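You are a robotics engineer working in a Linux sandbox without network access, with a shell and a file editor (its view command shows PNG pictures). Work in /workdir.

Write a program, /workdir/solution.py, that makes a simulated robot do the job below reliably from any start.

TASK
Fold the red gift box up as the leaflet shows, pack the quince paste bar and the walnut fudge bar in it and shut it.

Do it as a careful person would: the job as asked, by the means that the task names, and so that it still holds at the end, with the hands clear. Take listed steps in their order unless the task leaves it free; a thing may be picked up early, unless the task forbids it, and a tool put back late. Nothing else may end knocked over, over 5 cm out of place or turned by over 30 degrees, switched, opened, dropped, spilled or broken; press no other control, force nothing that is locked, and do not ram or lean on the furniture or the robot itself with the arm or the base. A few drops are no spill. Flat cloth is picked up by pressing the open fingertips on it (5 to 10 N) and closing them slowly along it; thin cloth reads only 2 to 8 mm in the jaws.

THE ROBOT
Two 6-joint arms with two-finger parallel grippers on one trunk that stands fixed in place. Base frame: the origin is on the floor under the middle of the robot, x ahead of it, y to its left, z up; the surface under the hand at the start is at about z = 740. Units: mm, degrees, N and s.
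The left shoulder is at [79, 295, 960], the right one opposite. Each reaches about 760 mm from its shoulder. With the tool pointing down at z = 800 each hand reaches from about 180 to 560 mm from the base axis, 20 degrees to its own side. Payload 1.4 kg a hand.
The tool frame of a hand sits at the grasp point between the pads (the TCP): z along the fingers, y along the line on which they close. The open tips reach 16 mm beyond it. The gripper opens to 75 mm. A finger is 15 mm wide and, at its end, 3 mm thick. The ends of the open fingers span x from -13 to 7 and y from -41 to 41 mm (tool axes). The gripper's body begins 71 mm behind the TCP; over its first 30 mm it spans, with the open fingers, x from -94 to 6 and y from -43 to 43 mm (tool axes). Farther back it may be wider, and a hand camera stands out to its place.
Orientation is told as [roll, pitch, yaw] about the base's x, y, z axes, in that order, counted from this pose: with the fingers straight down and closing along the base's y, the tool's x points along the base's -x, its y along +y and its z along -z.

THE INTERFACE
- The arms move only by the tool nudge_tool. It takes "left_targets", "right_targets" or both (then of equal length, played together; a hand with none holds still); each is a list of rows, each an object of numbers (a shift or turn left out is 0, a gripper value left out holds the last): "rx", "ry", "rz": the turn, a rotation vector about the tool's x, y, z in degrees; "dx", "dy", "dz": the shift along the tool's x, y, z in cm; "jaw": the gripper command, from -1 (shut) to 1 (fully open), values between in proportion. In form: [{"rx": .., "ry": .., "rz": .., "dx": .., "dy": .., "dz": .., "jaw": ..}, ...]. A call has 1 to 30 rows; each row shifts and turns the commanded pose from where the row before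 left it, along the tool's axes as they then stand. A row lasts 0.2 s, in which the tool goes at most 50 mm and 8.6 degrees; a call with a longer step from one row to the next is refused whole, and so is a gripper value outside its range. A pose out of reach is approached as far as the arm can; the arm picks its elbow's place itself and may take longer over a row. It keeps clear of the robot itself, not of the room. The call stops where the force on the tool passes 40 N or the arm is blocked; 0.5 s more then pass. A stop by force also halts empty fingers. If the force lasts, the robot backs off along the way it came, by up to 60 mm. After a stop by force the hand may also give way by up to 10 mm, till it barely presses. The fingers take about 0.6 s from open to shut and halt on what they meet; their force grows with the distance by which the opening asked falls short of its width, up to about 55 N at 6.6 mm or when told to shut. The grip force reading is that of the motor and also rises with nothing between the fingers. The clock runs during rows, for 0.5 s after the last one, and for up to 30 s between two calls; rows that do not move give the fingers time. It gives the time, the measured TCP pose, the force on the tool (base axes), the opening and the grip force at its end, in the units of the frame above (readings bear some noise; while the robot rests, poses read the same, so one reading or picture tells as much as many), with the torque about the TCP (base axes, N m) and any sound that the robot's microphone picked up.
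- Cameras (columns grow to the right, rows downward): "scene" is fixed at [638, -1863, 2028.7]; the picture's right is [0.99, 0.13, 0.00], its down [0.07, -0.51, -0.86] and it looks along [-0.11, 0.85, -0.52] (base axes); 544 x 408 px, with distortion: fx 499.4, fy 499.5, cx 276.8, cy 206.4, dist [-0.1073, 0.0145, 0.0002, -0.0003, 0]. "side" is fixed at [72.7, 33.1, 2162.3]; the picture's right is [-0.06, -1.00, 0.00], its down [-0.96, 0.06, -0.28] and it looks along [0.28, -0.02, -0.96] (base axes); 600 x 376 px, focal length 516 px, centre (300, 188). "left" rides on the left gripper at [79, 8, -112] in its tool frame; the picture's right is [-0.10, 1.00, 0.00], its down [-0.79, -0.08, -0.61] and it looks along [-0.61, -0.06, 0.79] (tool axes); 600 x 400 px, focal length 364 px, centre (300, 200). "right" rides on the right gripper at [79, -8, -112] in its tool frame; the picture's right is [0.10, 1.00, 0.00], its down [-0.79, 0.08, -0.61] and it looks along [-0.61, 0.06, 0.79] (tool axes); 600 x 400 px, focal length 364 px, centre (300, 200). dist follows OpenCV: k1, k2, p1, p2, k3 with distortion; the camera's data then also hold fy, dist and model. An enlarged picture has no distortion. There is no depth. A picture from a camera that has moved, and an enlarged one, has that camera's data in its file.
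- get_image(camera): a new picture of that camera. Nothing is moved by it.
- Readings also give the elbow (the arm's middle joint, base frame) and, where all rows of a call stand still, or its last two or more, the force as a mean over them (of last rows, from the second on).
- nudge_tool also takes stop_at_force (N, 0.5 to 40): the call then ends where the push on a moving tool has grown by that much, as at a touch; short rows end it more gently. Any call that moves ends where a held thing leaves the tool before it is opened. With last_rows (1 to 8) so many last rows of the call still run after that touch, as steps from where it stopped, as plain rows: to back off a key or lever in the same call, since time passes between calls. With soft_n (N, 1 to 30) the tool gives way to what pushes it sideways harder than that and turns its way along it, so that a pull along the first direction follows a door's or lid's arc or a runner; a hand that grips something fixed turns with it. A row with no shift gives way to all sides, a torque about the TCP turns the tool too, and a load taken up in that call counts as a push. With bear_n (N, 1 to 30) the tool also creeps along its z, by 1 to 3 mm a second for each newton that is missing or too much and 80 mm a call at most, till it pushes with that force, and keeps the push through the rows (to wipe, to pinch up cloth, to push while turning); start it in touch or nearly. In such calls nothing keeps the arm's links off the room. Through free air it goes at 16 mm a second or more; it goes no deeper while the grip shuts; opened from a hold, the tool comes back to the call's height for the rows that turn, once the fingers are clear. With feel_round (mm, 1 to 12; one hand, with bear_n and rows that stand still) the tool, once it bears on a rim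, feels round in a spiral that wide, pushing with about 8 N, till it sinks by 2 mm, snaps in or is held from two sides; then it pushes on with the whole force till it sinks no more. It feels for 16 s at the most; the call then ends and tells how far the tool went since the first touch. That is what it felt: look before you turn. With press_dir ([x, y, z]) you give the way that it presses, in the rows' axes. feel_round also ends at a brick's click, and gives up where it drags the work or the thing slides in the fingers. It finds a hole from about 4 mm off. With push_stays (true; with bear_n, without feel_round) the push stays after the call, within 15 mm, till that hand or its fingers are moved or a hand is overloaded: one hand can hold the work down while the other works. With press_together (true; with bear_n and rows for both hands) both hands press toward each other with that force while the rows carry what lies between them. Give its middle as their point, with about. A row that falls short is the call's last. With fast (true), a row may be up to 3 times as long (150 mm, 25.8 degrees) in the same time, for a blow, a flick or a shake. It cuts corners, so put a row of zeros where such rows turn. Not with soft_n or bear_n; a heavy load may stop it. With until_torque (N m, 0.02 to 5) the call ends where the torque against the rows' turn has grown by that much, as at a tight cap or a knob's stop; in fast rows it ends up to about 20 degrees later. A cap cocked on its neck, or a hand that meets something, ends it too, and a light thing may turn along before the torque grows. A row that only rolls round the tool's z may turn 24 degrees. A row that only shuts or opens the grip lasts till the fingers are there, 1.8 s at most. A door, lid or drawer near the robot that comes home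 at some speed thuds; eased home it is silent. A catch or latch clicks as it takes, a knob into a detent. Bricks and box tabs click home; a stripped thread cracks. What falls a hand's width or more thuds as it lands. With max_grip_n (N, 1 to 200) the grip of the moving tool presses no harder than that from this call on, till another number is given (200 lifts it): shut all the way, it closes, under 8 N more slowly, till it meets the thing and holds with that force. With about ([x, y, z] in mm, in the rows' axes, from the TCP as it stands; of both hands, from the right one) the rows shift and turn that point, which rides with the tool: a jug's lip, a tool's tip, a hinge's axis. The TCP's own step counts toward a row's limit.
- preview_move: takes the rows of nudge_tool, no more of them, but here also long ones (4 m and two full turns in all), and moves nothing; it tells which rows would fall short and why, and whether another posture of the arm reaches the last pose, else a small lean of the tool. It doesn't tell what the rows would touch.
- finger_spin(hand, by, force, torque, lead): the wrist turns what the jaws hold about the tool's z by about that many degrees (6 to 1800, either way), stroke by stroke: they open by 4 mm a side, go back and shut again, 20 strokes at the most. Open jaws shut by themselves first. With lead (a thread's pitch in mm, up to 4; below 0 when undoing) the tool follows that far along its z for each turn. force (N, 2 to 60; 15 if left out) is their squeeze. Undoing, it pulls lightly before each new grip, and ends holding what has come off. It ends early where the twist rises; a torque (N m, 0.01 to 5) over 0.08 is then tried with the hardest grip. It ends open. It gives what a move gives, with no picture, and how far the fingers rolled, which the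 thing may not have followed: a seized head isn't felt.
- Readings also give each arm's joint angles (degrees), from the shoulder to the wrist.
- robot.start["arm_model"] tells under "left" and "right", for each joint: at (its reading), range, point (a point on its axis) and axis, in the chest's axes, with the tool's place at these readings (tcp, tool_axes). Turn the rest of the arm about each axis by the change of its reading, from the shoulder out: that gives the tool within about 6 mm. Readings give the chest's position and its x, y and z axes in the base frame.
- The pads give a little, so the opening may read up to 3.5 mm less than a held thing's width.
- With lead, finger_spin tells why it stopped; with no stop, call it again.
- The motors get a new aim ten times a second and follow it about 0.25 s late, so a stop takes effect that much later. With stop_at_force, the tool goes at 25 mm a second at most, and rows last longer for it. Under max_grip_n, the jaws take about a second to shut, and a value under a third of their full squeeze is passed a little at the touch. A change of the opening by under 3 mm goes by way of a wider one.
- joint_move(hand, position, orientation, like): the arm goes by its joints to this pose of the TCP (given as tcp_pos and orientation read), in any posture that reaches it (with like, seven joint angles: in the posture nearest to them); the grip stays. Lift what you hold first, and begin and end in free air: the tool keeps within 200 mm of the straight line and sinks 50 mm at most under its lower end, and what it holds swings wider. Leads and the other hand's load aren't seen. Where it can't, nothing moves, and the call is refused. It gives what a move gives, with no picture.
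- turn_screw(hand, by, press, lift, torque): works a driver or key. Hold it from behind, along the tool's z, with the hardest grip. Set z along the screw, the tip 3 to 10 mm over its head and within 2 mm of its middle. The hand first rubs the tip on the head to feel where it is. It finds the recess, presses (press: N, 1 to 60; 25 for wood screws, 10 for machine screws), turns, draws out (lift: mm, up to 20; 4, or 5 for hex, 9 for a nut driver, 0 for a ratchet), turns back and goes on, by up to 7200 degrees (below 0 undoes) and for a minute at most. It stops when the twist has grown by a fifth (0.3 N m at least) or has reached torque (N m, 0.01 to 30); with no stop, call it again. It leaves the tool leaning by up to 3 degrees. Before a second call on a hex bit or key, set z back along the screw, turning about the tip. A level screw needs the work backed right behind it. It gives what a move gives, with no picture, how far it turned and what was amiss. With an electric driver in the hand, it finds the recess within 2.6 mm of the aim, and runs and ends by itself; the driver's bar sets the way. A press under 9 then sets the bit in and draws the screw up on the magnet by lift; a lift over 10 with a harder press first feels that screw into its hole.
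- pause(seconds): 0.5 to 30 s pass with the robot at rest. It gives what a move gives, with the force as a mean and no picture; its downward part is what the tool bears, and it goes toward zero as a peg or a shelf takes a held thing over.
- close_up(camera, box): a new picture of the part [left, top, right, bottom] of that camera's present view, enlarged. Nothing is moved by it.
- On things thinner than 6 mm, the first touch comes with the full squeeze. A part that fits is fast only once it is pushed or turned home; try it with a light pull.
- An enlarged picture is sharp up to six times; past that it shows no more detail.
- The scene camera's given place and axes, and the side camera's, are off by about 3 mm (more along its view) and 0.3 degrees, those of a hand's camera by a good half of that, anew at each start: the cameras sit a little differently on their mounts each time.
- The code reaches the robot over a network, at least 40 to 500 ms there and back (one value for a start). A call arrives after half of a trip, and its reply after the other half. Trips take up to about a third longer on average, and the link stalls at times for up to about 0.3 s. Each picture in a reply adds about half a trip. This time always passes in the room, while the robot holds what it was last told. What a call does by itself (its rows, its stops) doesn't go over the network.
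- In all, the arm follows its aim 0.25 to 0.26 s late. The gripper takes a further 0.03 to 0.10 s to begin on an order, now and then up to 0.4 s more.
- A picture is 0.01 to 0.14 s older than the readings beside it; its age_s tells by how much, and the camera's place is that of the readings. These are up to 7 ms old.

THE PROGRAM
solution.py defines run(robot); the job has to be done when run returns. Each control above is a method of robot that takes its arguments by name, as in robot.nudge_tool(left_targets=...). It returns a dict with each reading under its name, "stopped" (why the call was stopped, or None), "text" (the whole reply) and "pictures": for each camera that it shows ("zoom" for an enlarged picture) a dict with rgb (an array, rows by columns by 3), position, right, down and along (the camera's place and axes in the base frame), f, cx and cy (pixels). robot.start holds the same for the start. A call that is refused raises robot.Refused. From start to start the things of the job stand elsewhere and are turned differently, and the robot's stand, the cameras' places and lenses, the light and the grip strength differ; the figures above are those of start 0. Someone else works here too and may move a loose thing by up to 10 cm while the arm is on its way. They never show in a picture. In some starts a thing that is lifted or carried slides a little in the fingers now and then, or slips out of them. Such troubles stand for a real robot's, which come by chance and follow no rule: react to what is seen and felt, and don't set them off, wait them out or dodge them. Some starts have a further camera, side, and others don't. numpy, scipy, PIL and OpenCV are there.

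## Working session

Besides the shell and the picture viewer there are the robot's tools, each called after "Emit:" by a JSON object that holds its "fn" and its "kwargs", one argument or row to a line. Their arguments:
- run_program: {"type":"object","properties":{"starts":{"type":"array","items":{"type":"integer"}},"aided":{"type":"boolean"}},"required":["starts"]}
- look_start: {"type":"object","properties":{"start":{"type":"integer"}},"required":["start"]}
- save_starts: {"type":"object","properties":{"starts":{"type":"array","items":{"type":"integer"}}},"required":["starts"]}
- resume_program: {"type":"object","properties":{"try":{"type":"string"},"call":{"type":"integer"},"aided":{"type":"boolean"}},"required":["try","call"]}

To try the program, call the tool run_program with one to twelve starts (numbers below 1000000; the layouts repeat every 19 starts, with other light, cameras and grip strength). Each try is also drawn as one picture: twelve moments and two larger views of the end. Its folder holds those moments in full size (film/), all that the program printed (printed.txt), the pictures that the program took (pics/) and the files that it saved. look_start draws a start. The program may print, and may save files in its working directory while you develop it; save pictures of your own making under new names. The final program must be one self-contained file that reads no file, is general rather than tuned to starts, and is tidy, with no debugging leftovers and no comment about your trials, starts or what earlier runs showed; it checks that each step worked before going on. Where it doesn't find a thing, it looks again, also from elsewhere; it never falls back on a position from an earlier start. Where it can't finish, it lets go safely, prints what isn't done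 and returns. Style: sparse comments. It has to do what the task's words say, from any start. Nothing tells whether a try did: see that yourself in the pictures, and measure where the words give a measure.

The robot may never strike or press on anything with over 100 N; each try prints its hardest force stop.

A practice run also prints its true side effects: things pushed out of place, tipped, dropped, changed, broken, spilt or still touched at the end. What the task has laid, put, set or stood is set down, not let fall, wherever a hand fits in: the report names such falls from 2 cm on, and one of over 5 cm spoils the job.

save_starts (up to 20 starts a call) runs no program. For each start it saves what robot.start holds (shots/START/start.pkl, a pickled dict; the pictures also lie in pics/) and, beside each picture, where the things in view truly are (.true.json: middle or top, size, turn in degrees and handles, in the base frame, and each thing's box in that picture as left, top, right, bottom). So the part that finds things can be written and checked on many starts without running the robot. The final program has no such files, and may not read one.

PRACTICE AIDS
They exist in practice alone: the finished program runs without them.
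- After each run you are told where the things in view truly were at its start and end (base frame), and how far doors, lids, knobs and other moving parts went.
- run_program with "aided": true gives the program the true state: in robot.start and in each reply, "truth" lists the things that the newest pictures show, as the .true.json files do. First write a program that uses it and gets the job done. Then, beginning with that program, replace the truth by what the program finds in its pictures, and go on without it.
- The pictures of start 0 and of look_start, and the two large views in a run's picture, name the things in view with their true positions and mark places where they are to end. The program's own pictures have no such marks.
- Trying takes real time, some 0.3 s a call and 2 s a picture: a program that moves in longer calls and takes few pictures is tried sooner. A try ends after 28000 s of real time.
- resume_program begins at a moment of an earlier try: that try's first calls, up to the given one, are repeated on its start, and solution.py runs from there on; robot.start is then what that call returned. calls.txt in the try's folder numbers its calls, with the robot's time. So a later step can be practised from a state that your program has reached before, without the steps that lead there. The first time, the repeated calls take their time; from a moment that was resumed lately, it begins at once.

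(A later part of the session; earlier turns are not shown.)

Emit:
{"fn": "run_program", "kwargs": {
  "starts": [22,23,24,28,30,32,34,56],
  "aided": true
}}

```text
start 22: the program ran to its end; ended at 577 s after 214 calls; force stops 1, the hardest at 40 N; side effects: none; picture: runs/085_start22/film.png
truly, at the start (base frame, mm): red gift box middle [427.0, -131.0, 741.0], turned -100.0 degrees; quince paste bar middle [458.0, 297.0, 749.0], turned 46.0 degrees; red gift box inside top [431.0, -131.0, 743.0], turned -100.0 degrees; walnut fudge bar middle [523.0, -435.0, 749.0], turned -40.0 degrees; red gift box right inner wall middle [393.0, -320.0, 741.0], turned to 0.0 degrees (shut 90.0, open 0.0); red gift box right wall top middle [399.0, -285.0, 741.0], turned to 0.0 degrees (shut 90.0, open 0.0); red gift box right front ear middle [324.0, -223.0, 741.0], turned to -0.0 degrees (shut 90.0, open 0.0); red gift box right outer wall middle [405.0, -250.0, 741.0], turned to -0.0 degrees (shut 90.0, open 0.0); red gift box left inner wall middle [461.0, 58.0, 741.0], turned to 0.0 degrees (shut 90.0, open 0.0)
truly, at the end (base frame, mm): red gift box middle [432.0, -15.0, 748.0], turned -87.0 degrees; quince paste bar middle [395.0, 388.0, 749.0], turned 14.0 degrees; red gift box inside top [436.0, -15.0, 749.0], turned -87.0 degrees; walnut fudge bar middle [523.0, -435.0, 749.0], turned -40.0 degrees; red gift box left front ear middle [363.0, 90.0, 785.0], turned to -12.5 degrees (shut 90.0, open 0.0); red gift box right front ear middle [401.0, -103.0, 788.0], turned to 87.2 degrees (shut 90.0, open 0.0); red gift box left inner wall middle [423.0, 177.0, 748.0], turned to 0.0 degrees (shut 90.0, open 0.0); red gift box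 left wall top middle [425.0, 141.0, 748.0], turned to -0.0 degrees (shut 90.0, open 0.0); red gift box right inner wall middle [441.0, -207.0, 748.0], turned to 0.3 degrees (shut 90.0, open 0.0); red gift box right wall top middle [439.0, -172.0, 748.0], turned to 0.5 degrees (shut 90.0, open 0.0); red gift box left outer wall middle [426.0, 106.0, 749.0], turned to -0.5 degrees (shut 90.0, open 0.0); red gift box right outer wall middle [437.0, -136.0, 748.0], turned to 0.3 degrees (shut 90.0, open 0.0); red gift box front wall middle [373.0, -18.0, 786.0], turned to 74.3 degrees (shut 90.0, open 0.0); red gift box right back ear middle [520.0, -108.0, 764.0], turned to 61.9 degrees (shut 90.0, open 0.0); red gift box left back ear middle [511.0, 97.0, 744.0], turned to -2.0 degrees (shut 90.0, open 0.0); red gift box left lid wing middle [598.0, 93.0, 745.0], turned to 0.1 degrees (shut 90.0, open 0.0)
truly, parts that move: red gift box right inner wall turns from 90 (shut) to 0 (open) degrees: 0 at the start, -0.3 to 0.5 on the way, 0.3 at the end; red gift box right wall top turns from 90 (shut) to 0 (open) degrees: 0 at the start, -0.4 to 0.7 on the way, 0.5 at the end; red gift box right front ear turns from 90 (shut) to 0 (open) degrees: -0 at the start, -27.9 to 149 on the way, 87.2 at the end; red gift box right outer wall turns from 90 (shut) to 0 (open) degrees: -0 at the start, -0.9 to 0.3 on the way, 0.3 at the end; red gift box left inner wall turns from 90 (shut) to 0 (open) degrees: 0 at the start, 0 to 0.2 on the way, 0 at the end; red gift box left wall top turns from 90 (shut) to 0 (open) degrees: 0 at the start, -0.1 to 0.1 on the way, -0 at the end; red gift box left front ear turns from 90 (shut) to 0 (open) degrees: -0 at the start, -27.9 to 0.7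 on the way, -12.5 at the end; red gift box left outer wall turns from 90 (shut) to 0 (open) degrees: -0 at the start, -0.5 to 3.5 on the way, -0.5 at the end
810.]
bearR r 183 tip (47 62 8) err (-1 10 16) F (1 -5 4) w0.1 | topR=0.6 fearR=87 fearL=-12 bearR=74 front=76 box 427,-16,741 -90 0
bearR off r 184 tip (169 67 75) err (-1 3 4) F (-1 1 -2) w0.1 | topR=0.6 fearR=87 fearL=-12 bearL=-0.6 bearR=61 front=76 back=8 box 428,-16,741 -90 0
see 186 sh 0.88/239 at 436 -8 -88 d 8 8 1.6 front=76(-0) back=8(-0) fearR=86(-1) bearR=60(-1)
== lean right 2 [ 521. -189.  820.]
== lean right 4 [ 533. -190.  810.]
== lean right 2 [ 533. -175.  797.]
== lean right 2 [ 533. -160.  784.]
bearR r 189 tip (49 62 6) err (-3 10 18) F (2 -4 4) w0.1 | topR=0.6 fearR=87 fearL=-12 bearR=66 front=76 box 430,-16,741 -89 0
bearR off r 190 tip (171 69 76) err (-2 2 3) F (-1 -2 -2) w0.1 | topR=0.6 fearR=87 fearL=-12 bearL=-0.6 bearR=63 front=76 back=8 box 430,-16,741 -89 0
see 192 sh 0.92/251 at 437 -7 -87 d 7 9 1.8 front=76(-0) back=8(-0) fearR=86(-1) bearR=62(-1)
== lean right 2 [ 514. -187.  831.]
== lean right 4 [ 526. -187.  820.]
== lean right 6 [ 538. -187.  810.]
== lean right 6 [ 538. -172.  797.]
== lean right 4 [ 538. -157.  784.]
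== lean right 4 [ 537. -142.  771.]
== lean right 2 [ 537. -127.  758.]
bearR r 195 tip (49 62 6) err (-2 10 18) F (2 -5 3) w0.0 | topR=0.6 fearR=87 fearL=-12 bearR=66 front=76 back=1.0 box 432,-15,741 -88 0
bearR off r 196 tip (171 70 76) err (-2 1 3) F (-1 -1 -3) w0.0 | topR=0.6 fearR=87 fearL=-12 bearL=-0.6 bearR=62 front=76 back=8 box 432,-15,741 -88 0
see 198 sh 0.90/246 at 440 -7 -86 d 8 8 2.1 front=75(-0) back=7(-0) fearR=86(-1) bearR=61(-1)
== lean right 2 [ 507. -184.  841.]
== lean right 4 [ 519. -184.  831.]
== lean right 6 [ 532. -185.  820.]
== lean right 10 [ 544. -185.  810.]
== lean right 8 [ 544. -170.  797.]
== lean right 8 [ 543. -155.  784.]
== lean right 6 [ 542. -140.  771.]
== lean right 6 [ 541. -125.  758.]
== lean right 2 [ 533. -125.  758.]
Starting over: stopped in row 30 (right hand): the force on the tool passed its limit at 40 N (the readings are from after the stop); the commanded pose is now the measured one
see 208 sh 0.87/546 at 442 -7 -86 d 10 8 1.5 front=81(+6) back=2 fearR=104(+17) bearR=60(-1)
Stopped: could not fold the right ears in. Not done: fold the right ears in; fold the left ears in; raise the left outer wall; lock the left inner wall; raise the right outer wall; lock the right inner wall; let go of the base; pack the quince paste bar; pack the walnut fudge bar; bend the left wing; bend the right wing; bend the tuck; shut the lid.
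real time 1102.8 calls 214

start 23: the program ran to its end; ended at 1741 s after 732 calls; force stops 0; side effects: none; picture: runs/085_start23/film.png
truly, at the start (base frame, mm): red gift box middle [434.0, -36.0, 741.0], turned -34.0 degrees; quince paste bar middle [452.0, 294.0, 749.0], turned -84.0 degrees; red gift box inside top [436.0, -33.0, 743.0], turned -34.0 degrees; walnut fudge bar middle [475.0, -403.0, 749.0], turned -110.0 degrees; red gift box left wall top middle [304.0, 52.0, 741.0], turned to 0.0 degrees (shut 90.0, open 0.0); red gift box left inner wall middle [275.0, 72.0, 741.0], turned to 0.0 degrees (shut 90.0, open 0.0); red gift box front wall middle [385.0, -108.0, 741.0], turned to 0.0 degrees (shut 90.0, open 0.0); red gift box left outer wall middle [334.0, 32.0, 741.0], turned to -0.0 degrees (shut 90.0, open 0.0); red gift box left back ear middle [392.0, 95.0, 741.0], turned to 0.0 degrees (shut 90.0, open 0.0); red gift box right front ear middle [476.0, -168.0, 741.0], turned to -0.0 degrees (shut 90.0, open 0.0); red gift box left front ear middle [296.0, -45.0, 741.0], turned to -0.0 degrees (shut 90.0, open 0.0); red gift box left lid wing middle [447.0, 162.0, 741.0], turned to 0.0 degrees (shut 90.0, open 0.0); red gift box back wall middle [483.0, 35.0, 741.0], turned to -0.0 degrees (shut 90.0, open 0.0); red gift box right outer wall middle [534.0, -105.0, 741.0], turned to -0.0 degrees (shut 90.0, open 0.0); red gift box right wall top middle [563.0, -125.0, 741.0], turned to 0.0 degrees (shut 90.0, open 0.0); red gift box lid middle [531.0, 105.0, 741.0], turned to -0.0 degrees (shut 90.0, open 0.0)
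truly, at the end (base frame, mm): red gift box middle [414.0, -6.0, 741.0], turned -92.0 degrees; quince paste bar middle [426.0, -4.0, 752.0], turned -91.0 degrees; red gift box inside top [418.0, -6.0, 743.0], turned -92.0 degrees; walnut fudge bar middle [475.0, -403.0, 749.0], turned -110.0 degrees; red gift box left lid wing middle [481.0, 92.0, 859.0], turned to 0.1 degrees (shut 90.0, open 0.0); red gift box right lid wing middle [473.0, -110.0, 859.0], turned to 0.0 degrees (shut 90.0, open 0.0); red gift box left wall top middle [418.0, 79.0, 807.0], turned to 80.3 degrees (shut 90.0, open 0.0); red gift box tuck flap middle [484.0, -9.0, 939.0], turned to -0.9 degrees (shut 90.0, open 0.0); red gift box right wall top middle [411.0, -91.0, 807.0], turned to 79.9 degrees (shut 90.0, open 0.0); red gift box left front ear middle [385.0, 80.0, 774.0], turned to 89.5 degrees (shut 90.0, open 0.0); red gift box left outer wall middle [418.0, 82.0, 774.0], turned to 89.6 degrees (shut 90.0, open 0.0); red gift box left inner wall middle [418.0, 75.0, 776.0], turned to 99.0 degrees (shut 90.0, open 0.0); red gift box right front ear middle [379.0, -90.0, 774.0], turned to 89.5 degrees (shut 90.0, open 0.0); red gift box right outer wall middle [411.0, -95.0, 774.0], turned to 89.6 degrees (shut 90.0, open 0.0); red gift box right inner wall middle [411.0, -88.0, 776.0], turned to 99.4 degrees (shut 90.0, open 0.0); red gift box lid middle [477.0, -9.0, 859.0], turned to -0.4 degrees (shut 90.0, open 0.0)
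truly, parts that move: red gift box left wall top turns from 90 (shut) to 0 (open) degrees: 0 at the start, 0 to 98.6 on the way, 80.3 at the end; red gift box left inner wall turns from 90 (shut) to 0 (open) degrees: 0 at the start, 0 to 110.2 on the way, 99 at the end; red gift box front wall turns from 90 (shut) to 0 (open) degrees: 0 at the start, 0 to 150.4 on the way, 86 at the end; red gift box left outer wall turns from 90 (shut) to 0 (open) degrees: -0 at the start, -0 to 90.1 on the way, 89.6 at the end; red gift box left back ear turns from 90 (shut) to 0 (open) degrees: 0 at the start, -28.5 to 147.1 on the way, 89.5 at the end; red gift box right front ear turns from 90 (shut) to 0 (open) degrees: -0 at the start, -41.8 to 152.3 on the way, 89.5 at the end; red gift box left front ear turns from 90 (shut) to 0 (open) degrees: -0 at the start, -41.8 to 162.4 on the way, 89.5 at the end; red gift box left lid wing turns from 90 (shut) to 0 (open) degrees: 0 at the start, 0 to 0.1 on the way, 0.1 at the end
 walnut moved 107 at 485 -400 68 ([475.0, -403.0, 749.0], -110.0)
Starting over: the walnut fudge bar cannot be taken
see 579 sh 0.88/839 at 419 -1 -92 d 5 5 0.2 back=85 lid=1(+1) tuck=-0(+1)
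bar 584 walnut moved 106 at 486 -400 70 ([475.0, -403.0, 749.0], -110.0)
bar 589 walnut moved 104 at 485 -400 69 ([475.0, -403.0, 749.0], -110.0)
bar 594 walnut moved 107 at 486 -400 71 ([475.0, -403.0, 749.0], -110.0)
bar 599 walnut moved 100 at 486 -400 71 ([475.0, -403.0, 749.0], -110.0)
bar 604 walnut moved 108 at 485 -400 68 ([475.0, -403.0, 749.0], -110.0)
bar 609 walnut moved 106 at 486 -400 70 ([475.0, -403.0, 749.0], -110.0)
bar 614 walnut moved 107 at 485 -400 68 ([475.0, -403.0, 749.0], -110.0)
bar 619 walnut moved 110 at 486 -399 71 ([475.0, -403.0, 749.0], -110.0)
Starting over: the walnut fudge bar cannot be taken
see 628 sh 0.88/834 at 420 -1 -92 d 6 5 0.2 back=85 lid=1(+1) tuck=0(+1)
bar 633 walnut moved 111 at 484 -399 68 ([475.0, -403.0, 749.0], -110.0)
bar 638 walnut moved 108 at 486 -399 70 ([475.0, -403.0, 749.0], -110.0)
bar 643 walnut moved 104 at 486 -399 71 ([475.0, -403.0, 749.0], -110.0)
bar 648 walnut moved 104 at 486 -400 70 ([475.0, -403.0, 749.0], -110.0)
bar 653 walnut moved 101 at 485 -400 70 ([475.0, -403.0, 749.0], -110.0)
bar 658 walnut moved 105 at 486 -399 71 ([475.0, -403.0, 749.0], -110.0)
bar 663 walnut moved 107 at 485 -399 69 ([475.0, -403.0, 749.0], -110.0)
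bar 668 walnut moved 106 at 486 -399 70 ([475.0, -403.0, 749.0], -110.0)
Starting over: the walnut fudge bar cannot be taken
see 677 sh 0.88/825 at 419 -1 -92 d 5 5 0.2 back=85 lid=0(+1) tuck=0(+1)
bar 682 walnut moved 100 at 486 -399 70 ([475.0, -403.0, 749.0], -110.0)
bar 687 walnut moved 100 at 486 -399 70 ([475.0, -403.0, 749.0], -110.0)
bar 692 walnut moved 107 at 485 -399 68 ([475.0, -403.0, 749.0], -110.0)
bar 697 walnut moved 107 at 486 -399 70 ([475.0, -403.0, 749.0], -110.0)
bar 702 walnut moved 106 at 485 -400 69 ([475.0, -403.0, 749.0], -110.0)
bar 707 walnut moved 111 at 486 -398 72 ([475.0, -403.0, 749.0], -110.0)
bar 712 walnut moved 102 at 486 -399 72 ([475.0, -403.0, 749.0], -110.0)
bar 717 walnut moved 105 at 486 -399 70 ([475.0, -403.0, 749.0], -110.0)
Starting over: the walnut fudge bar cannot be taken
see 726 sh 0.89/861 at 419 -0 -92 d 5 6 0.3 back=85 lid=1(+1) tuck=-1(-0)
Stopped: could not pack the walnut fudge bar. Not done: pack the walnut fudge bar; bend the left wing; bend the right wing; bend the tuck; shut the lid.
real time 2842.8 calls 732

start 24: the program ran to its end; ended at 782 s after 325 calls; force stops 0; side effects: none; picture: runs/085_start24/film.png
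truly, at the start (base frame, mm): red gift box middle [426.0, 27.0, 741.0], turned -126.0 degrees; quince paste bar middle [376.0, 271.0, 749.0], turned 133.0 degrees; red gift box inside top [429.0, 24.0, 743.0], turned -126.0 degrees; walnut fudge bar middle [431.0, -426.0, 749.0], turned 148.0 degrees; red gift box left front ear middle [421.0, 165.0, 741.0], turned to -0.0 degrees (shut 90.0, open 0.0)
truly, at the end (base frame, mm): red gift box middle [428.0, 2.0, 741.0], turned -89.0 degrees; quince paste bar middle [437.0, 6.0, 752.0], turned 94.0 degrees; red gift box inside top [432.0, 2.0, 743.0], turned -89.0 degrees; walnut fudge bar middle [432.0, 0.0, 771.0], turned -89.0 degrees; red gift box right wall top middle [430.0, -83.0, 807.0], turned to 81.1 degrees (shut 90.0, open 0.0); red gift box left wall top middle [427.0, 87.0, 807.0], turned to 80.6 degrees (shut 90.0, open 0.0); red gift box right front ear middle [397.0, -84.0, 774.0], turned to 89.5 degrees (shut 90.0, open 0.0); red gift box left front ear middle [394.0, 87.0, 774.0], turned to 89.5 degrees (shut 90.0, open 0.0); red gift box right lid wing middle [431.0, -75.0, 780.0], turned to 89.4 degrees (shut 90.0, open 0.0); red gift box right outer wall middle [430.0, -86.0, 774.0], turned to 89.6 degrees (shut 90.0, open 0.0); red gift box right inner wall middle [430.0, -79.0, 776.0], turned to 98.2 degrees (shut 90.0, open 0.0); red gift box left lid wing middle [429.0, 79.0, 780.0], turned to 90.8 degrees (shut 90.0, open 0.0); red gift box left outer wall middle [427.0, 91.0, 774.0], turned to 89.6 degrees (shut 90.0, open 0.0); red gift box left inner wall middle [427.0, 83.0, 776.0], turned to 98.7 degrees (shut 90.0, open 0.0); red gift box right back ear middle [459.0, -83.0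, 772.0], turned to 89.5 degrees (shut 90.0, open 0.0); red gift box left back ear middle [457.0, 88.0, 772.0], turned to 89.5 degrees (shut 90.0, open 0.0)
truly, parts that move: red gift box left front ear turns from 90 (shut) to 0 (open) degrees: -0 at the start, -33.2 to 158.4 on the way, 89.5 at the end; red gift box front wall turns from 90 (shut) to 0 (open) degrees: 0 at the start, 0 to 148.3 on the way, 85.4 at the end; red gift box left wall top turns from 90 (shut) to 0 (open) degrees: 0 at the start, 0 to 98.1 on the way, 80.6 at the end; red gift box left inner wall turns from 90 (shut) to 0 (open) degrees: 0 at the start, 0 to 109.6 on the way, 98.7 at the end; red gift box left outer wall turns from 90 (shut) to 0 (open) degrees: -0 at the start, -0 to 90 on the way, 89.6 at the end; red gift box right front ear turns from 90 (shut) to 0 (open) degrees: -0 at the start, -33.2 to 153.4 on the way, 89.5 at the end; red gift box left back ear turns from 90 (shut) to 0 (open) degrees: 0 at the start, -27.8 to 151.3 on the way, 89.5 at the end; red gift box back wall turns from 90 (shut) to 0 (open) degrees: -0 at the start, -0.3 to 146.5 on the way, 91.2 at the end
7 lid=-4 tuck=5(+3) wingR=89(-0)
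MARK bend_tuck 301 t 712.5 real 1382
tuck gripped l 303 tip (-22 68 187) err (0 1 0) F (-4 -5 0) w1.9 | fearL=90 topL=80 innerL=99 outerL=90 bearL=90 back=86 topR=81 bearR=89 wingR=89 wingL=91 tuck=11 box 436,-1,741 -90 0
lid held l 304 tip (-23 71 185) err (1 -1 2) F (-3 -7 7) w1.9 | fearL=90 topL=80 innerL=99 outerL=90 bearL=90 back=86 topR=81 bearR=89 wingR=89 wingL=91 lid=-1.1 tuck=10 box 436,-1,742 -90 0
tuck l 305 tip (-22 74 163) err (1 3 2) F (-2 -3 6) w1.9 | fearL=90 front=86 topL=80 innerL=99 outerL=90 bearL=90 back=86 topR=81 wingR=89 wingL=91 lid=-2.8 tuck=100 box 436,0,746 -90 4
lid free l 309 tip (-69 4 211) err (1 0 -1) F (2 1 0) w25.0 | fearL=90 front=86 topL=80 innerL=99 outerL=90 bearL=90 back=86 topR=81 wingR=89 wingL=91 lid=-0.9 tuck=58 box 432,1,741 -89 0
see 312 sh 0.83/943 at 438 -4 -90 d 6 -5 -0.5 back=87 lid=-2(-1) tuck=57(-1)
MARK shut_lid 312 t 740.9 real 1446
astride l 314 tip (-3 82 165) err (0 -5 -2) F (1 4 3) w61.5 | topL=80 innerL=99 outerL=90 bearL=90 back=86 topR=81 innerR=98 bearR=89 wingR=89 wingL=91 lid=13 tuck=93 box 432,1,741 -89 0
gathered l 315 tip (-2 53 141) err (-2 -10 1) F (1 4 3) w35.4 | front=86 topL=80 innerL=99 outerL=90 bearL=90 back=87 topR=81 innerR=98 wingR=89 wingL=91 lid=9 tuck=130 box 432,1,741 -89 0
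see 316 sh 0.87/381 at 439 -1 -90 d 7 -2 -0.7 lid=9(-1) tuck=131(+1)
in l 317 tip (-1 -9 89) err (-3 4 6) F (0 -1 3) w40.0 | fearL=90 front=86 topL=81 innerL=99 outerL=90 fearR=90 back=91 topR=81 wingR=89 wingL=91 lid=67 tuck=118 box 431,1,741 -89 0
open l 318 tip (-3 -6 78) err (0 -5 4) F (0 1 5) w74.8 | fearL=90 front=85 topL=81 innerL=99 outerL=90 fearR=90 back=91 topR=81 wingR=89 wingL=91 lid=76 tuck=99 box 430,2,741 -89 0
see 319 sh 0.91/361 at 437 1 -89 d 7 -1 -0.4 lid=76(-1) tuck=100(+2)
close l 320 tip (-5 -13 59) err (3 2 8) F (-6 -2 17) w74.6 | fearL=90 front=85 topL=81 innerL=99 outerL=90 fearR=90 topR=81 innerR=98 wingR=89 wingL=91 lid=91 tuck=88 box 428,2,741 -89 0
held l 321 tip (-5 -13 60) err (2 2 8) F (-5 -2 15) w74.7 | fearL=90 front=85 topL=81 innerL=99 outerL=90 fearR=90 topR=81 innerR=98 wingR=89 wingL=91 lid=92 tuck=88 box 428,2,741 -89 0
off l 322 tip (-4 -12 136) err (1 1 1) F (-1 0 -2) w74.9 | fearL=90 front=85 topL=81 innerL=99 outerL=90 fearR=90 topR=81 innerR=98 wingR=89 wingL=91 lid=91 tuck=88 box 428,2,741 -89 0
see 325 sh 0.88/742 at 433 -3 -89 d 5 -5 -0.4 back=92 lid=93 tuck=100
The box is folded, packed and shut.
real time 1528.1 calls 325

start 28: the program ran to its end; ended at 374 s after 202 calls; force stops 0; side effects: none; picture: runs/085_start28/film.png
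truly, at the start (base frame, mm): red gift box middle [361.0, 122.0, 741.0], turned -64.0 degrees; quince paste bar middle [380.0, 521.0, 749.0], turned 173.0 degrees; red gift box inside top [365.0, 123.0, 743.0], turned -64.0 degrees; walnut fudge bar middle [328.0, -154.0, 749.0], turned -80.0 degrees; red gift box right front ear middle [332.0, -13.0, 741.0], turned to -0.0 degrees (shut 90.0, open 0.0); red gift box left inner wall middle [278.0, 295.0, 741.0], turned to 0.0 degrees (shut 90.0, open 0.0); red gift box front wall middle [284.0, 84.0, 741.0], turned to 0.0 degrees (shut 90.0, open 0.0); red gift box left wall top middle [293.0, 263.0, 741.0], turned to 0.0 degrees (shut 90.0, open 0.0); red gift box left back ear middle [391.0, 257.0, 741.0], turned to 0.0 degrees (shut 90.0, open 0.0); red gift box left outer wall middle [309.0, 230.0, 741.0], turned to -0.0 degrees (shut 90.0, open 0.0); red gift box left lid wing middle [472.0, 287.0, 741.0], turned to 0.0 degrees (shut 90.0, open 0.0); red gift box right outer wall middle [414.0, 13.0, 741.0], turned to -0.0 degrees (shut 90.0, open 0.0); red gift box right wall top middle [430.0, -20.0, 741.0], turned to 0.0 degrees (shut 90.0, open 0.0); red gift box right inner wall middle [445.0, -51.0, 741.0], turned to 0.0 degrees (shut 90.0, open 0.0); red gift box left front ear middle [237.0, 182.0, 741.0], turned to -0.0 degrees (shut 90.0, open 0.0); red gift box back wall middle [439.0, 159.0, 741.0], turned to -0.0 degrees (shut 90.0, open 0.0)
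truly, at the end (base frame, mm): red gift box middle [361.0, 122.0, 741.0], turned -64.0 degrees; quince paste bar middle [380.0, 521.0, 749.0], turned 173.0 degrees; red gift box inside top [365.0, 123.0, 743.0], turned -64.0 degrees; walnut fudge bar middle [328.0, -154.0, 749.0], turned -80.0 degrees; red gift box left inner wall middle [278.0, 295.0, 741.0], turned to 0.0 degrees (shut 90.0, open 0.0); red gift box left wall top middle [293.0, 263.0, 741.0], turned to 0.0 degrees (shut 90.0, open 0.0); red gift box left outer wall middle [309.0, 230.0, 741.0], turned to -0.0 degrees (shut 90.0, open 0.0); red gift box left back ear middle [391.0, 257.0, 741.0], turned to 0.0 degrees (shut 90.0, open 0.0); red gift box right front ear middle [332.0, -13.0, 741.0], turned to -0.0 degrees (shut 90.0, open 0.0); red gift box left front ear middle [237.0, 182.0, 741.0], turned to -0.0 degrees (shut 90.0, open 0.0); red gift box right inner wall middle [445.0, -51.0, 741.0], turned to 0.0 degrees (shut 90.0, open 0.0); red gift box right wall top middle [430.0, -20.0, 741.0], turned to 0.0 degrees (shut 90.0, open 0.0); red gift box left lid wing middle [472.0, 287.0, 741.0], turned to 0.0 degrees (shut 90.0, open 0.0); red gift box right outer wall middle [414.0, 13.0, 741.0], turned to -0.0 degrees (shut 90.0, open 0.0); red gift box back wall middle [439.0, 159.0, 741.0], turned to -0.0 degrees (shut 90.0, open 0.0); red gift box front wall middle [284.0, 84.0, 741.0], turned to 0.0 degrees (shut 90.0, open 0.0)
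truly, parts that move: red gift box right front ear turns from 90 (shut) to 0 (open) degrees: -0 at the start, -0 to -0 on the way, -0 at the end; red gift box left inner wall turns from 90 (shut) to 0 (open) degrees: 0 at the start, 0 to 0 on the way, 0 at the end; red gift box front wall turns from 90 (shut) to 0 (open) degrees: 0 at the start, 0 to 0 on the way, 0 at the end; red gift box left wall top turns from 90 (shut) to 0 (open) degrees: 0 at the start, 0 to 0 on the way, 0 at the end; red gift box left back ear turns from 90 (shut) to 0 (open) degrees: 0 at the start, 0 to 0 on the way, 0 at the end; red gift box left outer wall turns from 90 (shut) to 0 (open) degrees: -0 at the start, -0 to -0 on the way, -0 at the end; red gift box left lid wing turns from 90 (shut) to 0 (open) degrees: 0 at the start, 0 to 0 on the way, 0 at the end; red gift box right outer wall turns from 90 (shut) to 0 (open) degrees: -0 at the start, -0 to -0 on the way, -0 at the end
r r 85 tip (222 -150 37) err (1 -2 -5) F (1 -3 1) w75.0 |  box 361,122,741 -64 0
bar 89 walnut moved 104 at 321 -146 100 ([328.0, -154.0, 749.0], -80.0)
== lean right 2 [ 272. -187. 1005.]
bar 96 walnut moved 102 at 321 -145 100 ([328.0, -154.0, 749.0], -80.0)
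Starting over: the right hand cannot reach [ 316. -115.  822.] miss 0 q [ 34.   9. 130.  35. 103. 118.] low 159
== lean right 2 [ 278. -184. 1007.]
== lean right 8 [ 280. -183. 1024.]
== lean right 4 [ 280. -183. 1024.]
== lean right 8 [ 280. -183. 1024.]
see 106 sh 0.89/536 at 352 130 -63 d -9 8 0.9 
Starting over: the right hand cannot reach [ 316. -115.  822.] miss 0 q [ 34.   9. 130.  35. 103. 118.] low 159
see 116 sh 0.89/549 at 351 131 -63 d -10 9 1.0 
Starting over: the right hand cannot reach [ 316. -115.  822.] miss 0 q [ 34.   9. 130.  35. 103. 118.] low 159
see 126 sh 0.90/552 at 351 130 -63 d -10 8 1.0 
Starting over: the right hand cannot reach [ 316. -115.  822.] miss 0 q [ 34.   9. 130.  35. 103. 118.] low 159
see 136 sh 0.89/547 at 351 130 -63 d -10 8 1.0 
Starting over: the right hand cannot reach [ 316. -115.  822.] miss 0 q [ 34.   9. 130.  35. 103. 118.] low 159
see 146 sh 0.89/550 at 351 130 -63 d -10 8 1.0 
Starting over: the right hand cannot reach [ 316. -115.  822.] miss 0 q [ 34.   9. 130.  35. 103. 118.] low 159
see 156 sh 0.89/551 at 352 130 -63 d -9 8 1.0 
Starting over: the right hand cannot reach [ 316. -115.  822.] miss 0 q [ 34.   9. 130.  35. 103. 118.] low 159
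see 166 sh 0.90/549 at 352 130 -63 d -9 8 1.0 
Starting over: the right hand cannot reach [ 316. -115.  822.] miss 0 q [ 34.   9. 130.  35. 103. 118.] low 159
see 176 sh 0.89/549 at 351 130 -63 d -10 8 1.0 
Starting over: the right hand cannot reach [ 316. -115.  822.] miss 0 q [ 34.   9. 130.  35. 103. 118.] low 159
see 186 sh 0.89/548 at 351 130 -63 d -10 8 1.0 
Starting over: the right hand cannot reach [ 316. -115.  822.] miss 0 q [ 34.   9. 130.  35. 103. 118.] low 159
see 196 sh 0.90/552 at 351 130 -63 d -10 8 1.0 
Stopped: could not clear the walnut fudge bar away. Not done: clear the walnut fudge bar away; lay the blank ready; raise the back wall; raise the front wall; turn the box; fold the right ears in; fold the left ears in; raise the left outer wall; lock the left inner wall; raise the right outer wall; lock the right inner wall; let go of the base; pack the quince paste bar; pack the walnut fudge bar; bend the left wing; bend the right wing; bend the tuck; shut the lid.
real time 570.2 calls 202

start 30: the program ran to its end; ended at 1078 s after 546 calls; force stops 0; side effects: none; picture: runs/085_start30/film.png
truly, at the start (base frame, mm): red gift box middle [420.0, 75.0, 741.0], turned -59.0 degrees; quince paste bar middle [485.0, 343.0, 749.0], turned -61.0 degrees; red gift box inside top [423.0, 77.0, 743.0], turned -59.0 degrees; walnut fudge bar middle [338.0, -223.0, 749.0], turned 87.0 degrees; red gift box left inner wall middle [321.0, 240.0, 741.0], turned to 0.0 degrees (shut 90.0, open 0.0); red gift box left wall top middle [339.0, 210.0, 741.0], turned to 0.0 degrees (shut 90.0, open 0.0); red gift box left outer wall middle [358.0, 179.0, 741.0], turned to -0.0 degrees (shut 90.0, open 0.0); red gift box front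 wall middle [346.0, 31.0, 741.0], turned to 0.0 degrees (shut 90.0, open 0.0); red gift box right front ear middle [402.0, -62.0, 741.0], turned to -0.0 degrees (shut 90.0, open 0.0); red gift box left front ear middle [291.0, 125.0, 741.0], turned to -0.0 degrees (shut 90.0, open 0.0); red gift box left back ear middle [437.0, 212.0, 741.0], turned to 0.0 degrees (shut 90.0, open 0.0); red gift box left lid wing middle [515.0, 250.0, 741.0], turned to 0.0 degrees (shut 90.0, open 0.0); red gift box right outer wall middle [482.0, -28.0, 741.0], turned to -0.0 degrees (shut 90.0, open 0.0); red gift box back wall middle [494.0, 120.0, 741.0], turned to -0.0 degrees (shut 90.0, open 0.0); red gift box right wall top middle [500.0, -59.0, 741.0], turned to 0.0 degrees (shut 90.0, open 0.0); red gift box right inner wall middle [518.0, -89.0, 741.0], turned to 0.0 degrees (shut 90.0, open 0.0)
truly, at the end (base frame, mm): red gift box middle [420.0, 75.0, 741.0], turned -59.0 degrees; quince paste bar middle [501.0, 420.0, 749.0], turned 17.0 degrees; red gift box inside top [423.0, 77.0, 743.0], turned -59.0 degrees; walnut fudge bar middle [338.0, -223.0, 749.0], turned 87.0 degrees; red gift box left inner wall middle [321.0, 240.0, 741.0], turned to 0.0 degrees (shut 90.0, open 0.0); red gift box right front ear middle [402.0, -62.0, 741.0], turned to -0.0 degrees (shut 90.0, open 0.0); red gift box left wall top middle [339.0, 210.0, 741.0], turned to 0.0 degrees (shut 90.0, open 0.0); red gift box left outer wall middle [358.0, 179.0, 741.0], turned to -0.0 degrees (shut 90.0, open 0.0); red gift box left back ear middle [437.0, 212.0, 741.0], turned to 0.0 degrees (shut 90.0, open 0.0); red gift box front wall middle [346.0, 31.0, 741.0], turned to 0.0 degrees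 (shut 90.0, open 0.0); red gift box right wall top middle [500.0, -59.0, 741.0], turned to 0.0 degrees (shut 90.0, open 0.0); red gift box right outer wall middle [482.0, -28.0, 741.0], turned to -0.0 degrees (shut 90.0, open 0.0); red gift box left lid wing middle [515.0, 250.0, 741.0], turned to 0.0 degrees (shut 90.0, open 0.0); red gift box right inner wall middle [518.0, -89.0, 741.0], turned to 0.0 degrees (shut 90.0, open 0.0); red gift box left front ear middle [291.0, 125.0, 741.0], turned to -0.0 degrees (shut 90.0, open 0.0); red gift box back wall middle [494.0, 120.0, 741.0], turned to -0.0 degrees (shut 90.0, open 0.0)
truly, parts that move: red gift box left inner wall turns from 90 (shut) to 0 (open) degrees: 0 at the start, 0 to 0 on the way, 0 at the end; red gift box left wall top turns from 90 (shut) to 0 (open) degrees: 0 at the start, 0 to 0 on the way, 0 at the end; red gift box left outer wall turns from 90 (shut) to 0 (open) degrees: -0 at the start, -0 to -0 on the way, -0 at the end; red gift box front wall turns from 90 (shut) to 0 (open) degrees: 0 at the start, 0 to 0 on the way, 0 at the end; red gift box right front ear turns from 90 (shut) to 0 (open) degrees: -0 at the start, -0 to -0 on the way, -0 at the end; red gift box left front ear turns from 90 (shut) to 0 (open) degrees: -0 at the start, -0 to -0 on the way, -0 at the end; red gift box left back ear turns from 90 (shut) to 0 (open) degrees: 0 at the start, 0 to 0 on the way, 0 at the end; red gift box left lid wing turns from 90 (shut) to 0 (open) degrees: 0 at the start, 0 to 0 on the way, 0 at the end
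3 walnut moved 106 at 332 -224 86 ([338.0, -223.0, 749.0], 87.0)
bar 418 walnut moved 102 at 333 -224 86 ([338.0, -223.0, 749.0], 87.0)
bar 423 walnut moved 103 at 332 -223 87 ([338.0, -223.0, 749.0], 87.0)
bar 428 walnut moved 104 at 333 -223 88 ([338.0, -223.0, 749.0], 87.0)
bar 433 walnut moved 103 at 333 -223 87 ([338.0, -223.0, 749.0], 87.0)
Starting over: the walnut fudge bar cannot be taken
== lean right 4 [ 282. -246. 1024.]
== lean right 4 [ 282. -246. 1024.]
see 442 sh 0.89/566 at 417 75 -59 d -3 -0 -0.4 
bar 447 walnut moved 104 at 332 -223 88 ([338.0, -223.0, 749.0], 87.0)
bar 452 walnut moved 106 at 333 -223 86 ([338.0, -223.0, 749.0], 87.0)
bar 457 walnut moved 104 at 333 -224 88 ([338.0, -223.0, 749.0], 87.0)
bar 462 walnut moved 102 at 333 -224 87 ([338.0, -223.0, 749.0], 87.0)
bar 467 walnut moved 104 at 333 -224 86 ([338.0, -223.0, 749.0], 87.0)
bar 472 walnut moved 101 at 332 -223 86 ([338.0, -223.0, 749.0], 87.0)
bar 477 walnut moved 106 at 333 -223 88 ([338.0, -223.0, 749.0], 87.0)
bar 482 walnut moved 104 at 333 -223 86 ([338.0, -223.0, 749.0], 87.0)
Starting over: the walnut fudge bar cannot be taken
== lean right 4 [ 282. -246. 1024.]
== lean right 4 [ 282. -246. 1024.]
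see 491 sh 0.90/566 at 418 75 -59 d -2 -0 -0.4 
bar 496 walnut moved 103 at 333 -223 87 ([338.0, -223.0, 749.0], 87.0)
bar 501 walnut moved 102 at 333 -223 88 ([338.0, -223.0, 749.0], 87.0)
bar 506 walnut moved 108 at 332 -223 85 ([338.0, -223.0, 749.0], 87.0)
bar 511 walnut moved 101 at 332 -223 85 ([338.0, -223.0, 749.0], 87.0)
bar 516 walnut moved 109 at 333 -224 88 ([338.0, -223.0, 749.0], 87.0)
bar 521 walnut moved 101 at 332 -223 88 ([338.0, -223.0, 749.0], 87.0)
bar 526 walnut moved 102 at 333 -223 87 ([338.0, -223.0, 749.0], 87.0)
bar 531 walnut moved 107 at 332 -224 89 ([338.0, -223.0, 749.0], 87.0)
Starting over: the walnut fudge bar cannot be taken
== lean right 4 [ 283. -246. 1024.]
== lean right 4 [ 283. -246. 1024.]
see 540 sh 0.89/565 at 418 75 -59 d -2 -0 -0.4 
Stopped: could not clear the walnut fudge bar away. Not done: clear the walnut fudge bar away; lay the blank ready; raise the back wall; raise the front wall; turn the box; fold the right ears in; fold the left ears in; raise the left outer wall; lock the left inner wall; raise the right outer wall; lock the right inner wall; let go of the base; pack the quince paste bar; pack the walnut fudge bar; bend the left wing; bend the right wing; bend the tuck; shut the lid.
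real time 1587.2 calls 546

start 32: the program ran to its end; ended at 840 s after 334 calls; force stops 0; side effects: none; picture: runs/085_start32/film.png
truly, at the start (base frame, mm): red gift box middle [404.0, 202.0, 741.0], turned -60.0 degrees; quince paste bar middle [453.0, 518.0, 749.0], turned 40.0 degrees; red gift box inside top [408.0, 204.0, 743.0], turned -60.0 degrees; walnut fudge bar middle [361.0, -182.0, 749.0], turned 0.0 degrees; red gift box left inner wall middle [309.0, 369.0, 741.0], turned to 0.0 degrees (shut 90.0, open 0.0); red gift box left wall top middle [326.0, 338.0, 741.0], turned to 0.0 degrees (shut 90.0, open 0.0); red gift box left outer wall middle [344.0, 307.0, 741.0], turned to -0.0 degrees (shut 90.0, open 0.0); red gift box left front ear middle [277.0, 254.0, 741.0], turned to -0.0 degrees (shut 90.0, open 0.0); red gift box left back ear middle [424.0, 339.0, 741.0], turned to 0.0 degrees (shut 90.0, open 0.0); red gift box left lid wing middle [503.0, 375.0, 741.0], turned to 0.0 degrees (shut 90.0, open 0.0)
truly, at the end (base frame, mm): red gift box middle [448.0, 5.0, 741.0], turned -90.0 degrees; quince paste bar middle [456.0, 9.0, 752.0], turned -92.0 degrees; red gift box inside top [452.0, 5.0, 743.0], turned -90.0 degrees; walnut fudge bar middle [453.0, 2.0, 771.0], turned 88.0 degrees; red gift box right wall top middle [448.0, -80.0, 807.0], turned to 82.1 degrees (shut 90.0, open 0.0); red gift box left wall top middle [448.0, 90.0, 807.0], turned to 84.0 degrees (shut 90.0, open 0.0); red gift box right front ear middle [416.0, -80.0, 774.0], turned to 89.5 degrees (shut 90.0, open 0.0); red gift box left front ear middle [416.0, 90.0, 774.0], turned to 89.5 degrees (shut 90.0, open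 0.0); red gift box right outer wall middle [448.0, -83.0, 774.0], turned to 89.6 degrees (shut 90.0, open 0.0); red gift box right lid wing middle [450.0, -72.0, 780.0], turned to 89.9 degrees (shut 90.0, open 0.0); red gift box right inner wall middle [448.0, -76.0, 775.0], turned to 97.2 degrees (shut 90.0, open 0.0); red gift box left lid wing middle [450.0, 82.0, 780.0], turned to 89.3 degrees (shut 90.0, open 0.0); red gift box left outer wall middle [448.0, 94.0, 774.0], turned to 89.6 degrees (shut 90.0, open 0.0); red gift box left inner wall middle [448.0, 87.0, 775.0], turned to 95.3 degrees (shut 90.0, open 0.0); red gift box right back ear middle [478.0, -80.0, 772.0], turned to 89.5 degrees (shut 90.0, open 0.0); red gift box left back ear middle [478.0, 90.0, 772.0], turned to 89.5 degrees (shut 90.0, open 0.0)
truly, parts that move: red gift box left inner wall turns from 90 (shut) to 0 (open) degrees: 0 at the start, -0.7 to 110.2 on the way, 95.3 at the end; red gift box left wall top turns from 90 (shut) to 0 (open) degrees: 0 at the start, -0.8 to 98.1 on the way, 84 at the end; red gift box left outer wall turns from 90 (shut) to 0 (open) degrees: -0 at the start, -0 to 90 on the way, 89.6 at the end; red gift box left front ear turns from 90 (shut) to 0 (open) degrees: -0 at the start, -28.8 to 158.5 on the way, 89.5 at the end; red gift box left back ear turns from 90 (shut) to 0 (open) degrees: 0 at the start, -27.7 to 155.6 on the way, 89.5 at the end; red gift box left lid wing turns from 90 (shut) to 0 (open) degrees: 0 at the start, 0 to 152.9 on the way, 89.3 at the end; red gift box front wall turns from 90 (shut) to 0 (open) degrees: 0 at the start, 0 to 147.4 on the way, 85.8 at the end; red gift box back wall turns from 90 (shut) to 0 (open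) degrees: -0 at the start, -0.3 to 146.5 on the way, 91.2 at the end
ack=86 lid=1(-1) tuck=2(+2) wingR=90(-0)
MARK bend_tuck 310 t 769.2 real 1542
tuck gripped l 312 tip (-23 53 190) err (0 -3 -2) F (-3 -7 0) w2.1 | innerL=95 topL=84 outerL=90 fearL=89 bearL=89 wingL=89 back=86 lid=1.9 bearR=89 topR=82 tuck=10 wingR=90 box 454,2,741 -91 0
lid held l 313 tip (-24 59 187) err (0 -2 0) F (-1 -4 9) w2.1 | innerL=95 topL=84 outerL=90 fearL=89 bearL=89 wingL=89 back=86 bearR=89 topR=82 tuck=10 wingR=90 box 454,2,742 -91 1
tuck l 314 tip (-25 63 166) err (2 3 -1) F (-1 -2 4) w2.1 | innerL=95 topL=84 outerL=90 fearL=89 bearL=89 wingL=89 front=86 back=86 topR=82 tuck=101 wingR=90 box 453,3,748 -91 7
lid free l 318 tip (-72 -12 211) err (-1 2 0) F (2 3 0) w24.8 | innerL=95 topL=84 outerL=90 fearL=89 bearL=89 wingL=89 front=86 back=85 lid=1.6 topR=82 tuck=58 wingR=90 box 452,2,741 -90 0
see 321 sh 0.86/968 at 447 0 -91 d -5 -2 -0.7 back=86 lid=1(-0) tuck=58(-1)
MARK shut_lid 321 t 798.1 real 1602
astride l 323 tip (-7 64 164) err (1 -6 -3) F (1 6 6) w59.9 | innerL=95 topL=84 outerL=90 bearL=89 wingL=89 front=86 back=86 lid=15 bearR=89 topR=82 tuck=97 wingR=90 box 452,2,741 -90 0
gathered l 324 tip (-6 38 140) err (0 -10 1) F (1 5 4) w35.0 | innerL=95 topL=84 outerL=90 fearL=89 bearL=89 wingL=89 front=86 back=86 lid=14 topR=82 tuck=131 wingR=90 box 452,2,741 -90 0
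see 325 sh 0.89/387 at 446 2 -91 d -6 -0 -0.8 lid=13(-1) tuck=129(-2)
in l 326 tip (-5 -19 91) err (-1 2 4) F (1 0 5) w36.0 | innerL=95 topL=84 outerL=90 fearL=90 wingL=89 front=86 back=91 lid=67 fearR=90 topR=82 tuck=126 wingR=90 box 452,3,741 -90 0
open l 327 tip (-4 -20 79) err (0 -3 4) F (0 1 4) w74.9 | innerL=95 topL=84 outerL=90 fearL=90 wingL=89 front=86 lid=77 fearR=90 topR=82 innerR=97 tuck=99 wingR=90 box 451,4,741 -90 0
see 328 sh 0.92/355 at 444 5 -90 d -7 1 -0.3 lid=76(-1) tuck=100(+1)
close l 329 tip (-5 -24 60) err (2 1 7) F (-6 -2 16) w74.8 | innerL=95 topL=84 outerL=90 fearL=90 wingL=89 front=86 lid=91 fearR=90 topR=82 innerR=97 tuck=88 wingR=90 box 448,6,741 -90 0
held l 330 tip (-6 -23 60) err (2 1 7) F (-4 -1 15) w74.8 | innerL=95 topL=84 outerL=90 fearL=90 wingL=89 front=86 lid=92 fearR=90 topR=82 innerR=97 tuck=88 wingR=90 box 448,5,741 -90 0
off l 331 tip (-7 -24 135) err (3 1 2) F (0 0 -3) w74.9 | innerL=95 topL=84 outerL=90 fearL=90 wingL=89 front=86 lid=92 fearR=90 topR=82 innerR=97 tuck=88 wingR=90 box 448,5,741 -90 0
see 334 sh 0.90/740 at 441 4 -90 d -7 -1 -0.4 back=92 lid=93 tuck=100
The box is folded, packed and shut.
real time 1685.0 calls 334

start 34: the program ran to its end; ended at 786 s after 344 calls; force stops 0; side effects: none; picture: runs/085_start34/film.png
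truly, at the start (base frame, mm): red gift box middle [425.0, 115.0, 741.0], turned -116.0 degrees; quince paste bar middle [482.0, 429.0, 749.0], turned 139.0 degrees; red gift box inside top [429.0, 113.0, 743.0], turned -116.0 degrees; walnut fudge bar middle [601.0, -161.0, 749.0], turned 143.0 degrees; red gift box front wall middle [348.0, 153.0, 741.0], turned to 0.0 degrees (shut 90.0, open 0.0); red gift box right front ear middle [301.0, 54.0, 741.0], turned to -0.0 degrees (shut 90.0, open 0.0); red gift box left front ear middle [397.0, 250.0, 741.0], turned to -0.0 degrees (shut 90.0, open 0.0); red gift box right outer wall middle [372.0, 6.0, 741.0], turned to -0.0 degrees (shut 90.0, open 0.0); red gift box left outer wall middle [478.0, 223.0, 741.0], turned to -0.0 degrees (shut 90.0, open 0.0); red gift box right wall top middle [356.0, -26.0, 741.0], turned to 0.0 degrees (shut 90.0, open 0.0); red gift box left wall top middle [494.0, 256.0, 741.0], turned to 0.0 degrees (shut 90.0, open 0.0); red gift box right inner wall middle [341.0, -58.0, 741.0], turned to 0.0 degrees (shut 90.0, open 0.0); red gift box back wall middle [503.0, 77.0, 741.0], turned to -0.0 degrees (shut 90.0, open 0.0); red gift box left inner wall middle [510.0, 287.0, 741.0], turned to 0.0 degrees (shut 90.0, open 0.0); red gift box right back ear middle [454.0, -20.0, 741.0], turned to 0.0 degrees (shut 90.0, open 0.0); red gift box left back ear middle [549.0, 175.0, 741.0], turned to 0.0 degrees (shut 90.0, open 0.0)
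truly, at the end (base frame, mm): red gift box middle [428.0, -5.0, 741.0], turned -87.0 degrees; quince paste bar middle [434.0, -2.0, 752.0], turned 93.0 degrees; red gift box inside top [432.0, -5.0, 743.0], turned -87.0 degrees; walnut fudge bar middle [434.0, -6.0, 771.0], turned -91.0 degrees; red gift box right wall top middle [432.0, -91.0, 807.0], turned to 80.8 degrees (shut 90.0, open 0.0); red gift box left wall top middle [424.0, 80.0, 807.0], turned to 80.7 degrees (shut 90.0, open 0.0); red gift box right lid wing middle [433.0, -83.0, 782.0], turned to 89.2 degrees (shut 90.0, open 0.0); red gift box right outer wall middle [432.0, -94.0, 774.0], turned to 89.6 degrees (shut 90.0, open 0.0); red gift box left front ear middle [393.0, 78.0, 773.0], turned to 89.5 degrees (shut 90.0, open 0.0); red gift box right inner wall middle [432.0, -87.0, 776.0], turned to 98.5 degrees (shut 90.0, open 0.0); red gift box left lid wing middle [425.0, 72.0, 782.0], turned to 89.4 degrees (shut 90.0, open 0.0); red gift box left outer wall middle [424.0, 83.0, 774.0], turned to 89.6 degrees (shut 90.0, open 0.0); red gift box left inner wall middle [424.0, 76.0, 776.0], turned to 98.6 degrees (shut 90.0, open 0.0); red gift box right back ear middle [462.0, -89.0, 772.0], turned to 89.5 degrees (shut 90.0, open 0.0); red gift box left back ear middle [453.0, 81.0, 772.0], turned to 89.5 degrees (shut 90.0, open 0.0); red gift box lid middle [428.0, -5.0, 806.0], turned to 89.9 degrees (shut 90.0, open 0.0)
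truly, parts that move: red gift box front wall turns from 90 (shut) to 0 (open) degrees: 0 at the start, 0 to 150.4 on the way, 88.4 at the end; red gift box right front ear turns from 90 (shut) to 0 (open) degrees: -0 at the start, -41.8 to 152.4 on the way, 89.5 at the end; red gift box left front ear turns from 90 (shut) to 0 (open) degrees: -0 at the start, -41.8 to 158 on the way, 89.5 at the end; red gift box right outer wall turns from 90 (shut) to 0 (open) degrees: -0 at the start, -1.2 to 90 on the way, 89.6 at the end; red gift box left outer wall turns from 90 (shut) to 0 (open) degrees: -0 at the start, -0.1 to 90.4 on the way, 89.6 at the end; red gift box right wall top turns from 90 (shut) to 0 (open) degrees: 0 at the start, -0.1 to 97.1 on the way, 80.8 at the end; red gift box left wall top turns from 90 (shut) to 0 (open) degrees: 0 at the start, 0 to 99.3 on the way, 80.7 at the end; red gift box right inner wall turns from 90 (shut) to 0 (open) degrees: 0 at the start, -0.1 to 111.5 on the way, 98.5 at the end
86 lid=-3 tuck=4(+2) wingR=88(-1)
MARK bend_tuck 320 t 718.7 real 1397
tuck gripped l 322 tip (-31 74 187) err (0 -2 0) F (-4 -6 0) w2.5 | fearL=90 outerL=90 topR=81 topL=81 back=86 innerL=99 bearR=90 bearL=90 wingL=90 wingR=89 tuck=12 box 436,-7,741 -89 0
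lid held l 323 tip (-30 76 185) err (0 -4 2) F (-4 -7 7) w2.5 | fearL=90 outerL=90 topR=81 topL=81 back=86 innerL=99 bearR=90 bearL=90 wingL=90 wingR=89 lid=-1.6 tuck=11 box 436,-7,742 -89 0
tuck l 324 tip (-33 79 165) err (2 1 0) F (-1 -2 5) w2.5 | front=89 fearL=90 outerL=90 topR=81 topL=81 back=86 innerL=99 bearL=90 wingL=90 wingR=89 lid=-4 tuck=102 box 436,-7,745 -89 4
lid free l 328 tip (-77 2 208) err (-1 1 2) F (2 2 -1) w25.2 | front=89 fearL=90 outerL=90 topR=81 topL=81 back=86 innerL=99 bearL=90 wingL=89 wingR=89 lid=-1.5 tuck=58 box 435,-7,741 -88 0
see 331 sh 0.84/964 at 446 -2 -88 d 11 5 0.5 back=86 lid=-2 tuck=58(-0)
MARK shut_lid 331 t 746.5 real 1457
astride l 333 tip (-12 87 165) err (-1 -5 -2) F (0 2 3) w62.0 | outerL=90 topR=81 topL=81 innerR=98 back=87 innerL=99 bearR=90 bearL=90 wingL=89 wingR=89 lid=14 tuck=94 box 435,-7,741 -88 0
gathered l 334 tip (-11 56 136) err (-2 -7 6) F (2 5 4) w35.3 | front=89 outerL=90 topR=81 topL=81 innerR=98 back=88 innerL=99 bearL=90 wingL=89 wingR=89 lid=12 tuck=134 box 435,-7,741 -88 0
see 335 sh 0.89/394 at 446 -1 -88 d 11 6 0.5 lid=11(-1) tuck=130(-4)
in l 336 tip (-9 4 92) err (-3 -1 3) F (1 1 3) w37.0 | front=89 fearL=90 outerL=90 topR=81 topL=81 back=91 innerL=99 bearL=90 wingL=89 wingR=89 lid=64 tuck=130 box 432,-6,741 -87 0
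open l 337 tip (-11 3 78) err (0 -6 5) F (0 2 5) w75.3 | front=88 fearR=90 fearL=90 outerL=90 topR=81 topL=81 back=91 innerL=99 wingL=89 wingR=89 lid=77 tuck=100 box 430,-6,741 -87 0
see 338 sh 0.86/335 at 442 1 -86 d 12 7 0.6 lid=77(-0) tuck=96(-4)
close l 339 tip (-12 -2 61) err (2 -1 7) F (-6 -2 17) w74.7 | front=88 fearR=90 fearL=90 outerL=90 topR=81 topL=81 back=91 innerL=99 wingL=89 wingR=89 lid=91 tuck=88 box 428,-5,741 -87 0
held l 340 tip (-12 -2 61) err (2 -1 7) F (-5 -2 15) w74.7 | front=88 fearR=90 fearL=90 outerL=90 topR=81 topL=81 back=91 innerL=99 wingL=89 wingR=89 lid=92 tuck=88 box 428,-5,741 -87 0
off l 341 tip (-11 -2 134) err (1 -1 4) F (0 0 -2) w74.5 | front=88 fearR=90 fearL=90 outerL=90 topR=81 topL=81 back=91 innerL=99 wingL=89 wingR=89 lid=90 tuck=90 box 428,-5,741 -87 0
see 344 sh 0.88/746 at 438 -1 -86 d 10 4 0.5 back=92 lid=85 tuck=98
The box is folded, packed and shut.
real time 1537.2 calls 344

start 56: the program ran to its end; ended at 800 s after 334 calls; force stops 0; side effects: none; picture: runs/085_start56/film.png
truly, at the start (base frame, mm): red gift box middle [345.0, 61.0, 741.0], turned -65.0 degrees; quince paste bar middle [288.0, 321.0, 749.0], turned -3.0 degrees; red gift box inside top [349.0, 62.0, 743.0], turned -65.0 degrees; walnut fudge bar middle [330.0, -336.0, 749.0], turned 119.0 degrees; red gift box right front ear middle [314.0, -74.0, 741.0], turned to -0.0 degrees (shut 90.0, open 0.0); red gift box left back ear middle [377.0, 195.0, 741.0], turned to 0.0 degrees (shut 90.0, open 0.0); red gift box right outer wall middle [396.0, -49.0, 741.0], turned to -0.0 degrees (shut 90.0, open 0.0); red gift box left lid wing middle [458.0, 224.0, 741.0], turned to 0.0 degrees (shut 90.0, open 0.0);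 red gift box right wall top middle [412.0, -82.0, 741.0], turned to 0.0 degrees (shut 90.0, open 0.0); red gift box left wall top middle [279.0, 203.0, 741.0], turned to 0.0 degrees (shut 90.0, open 0.0); red gift box left outer wall middle [294.0, 170.0, 741.0], turned to -0.0 degrees (shut 90.0, open 0.0); red gift box left inner wall middle [264.0, 235.0, 741.0], turned to 0.0 degrees (shut 90.0, open 0.0); red gift box right inner wall middle [426.0, -114.0, 741.0], turned to 0.0 degrees (shut 90.0, open 0.0); red gift box front wall middle [267.0, 24.0, 741.0], turned to 0.0 degrees (shut 90.0, open 0.0); red gift box back wall middle [424.0, 97.0, 741.0], turned to -0.0 degrees (shut 90.0, open 0.0); red gift box lid middle [501.0, 133.0, 741.0], turned to -0.0 degrees (shut 90.0, open 0.0)
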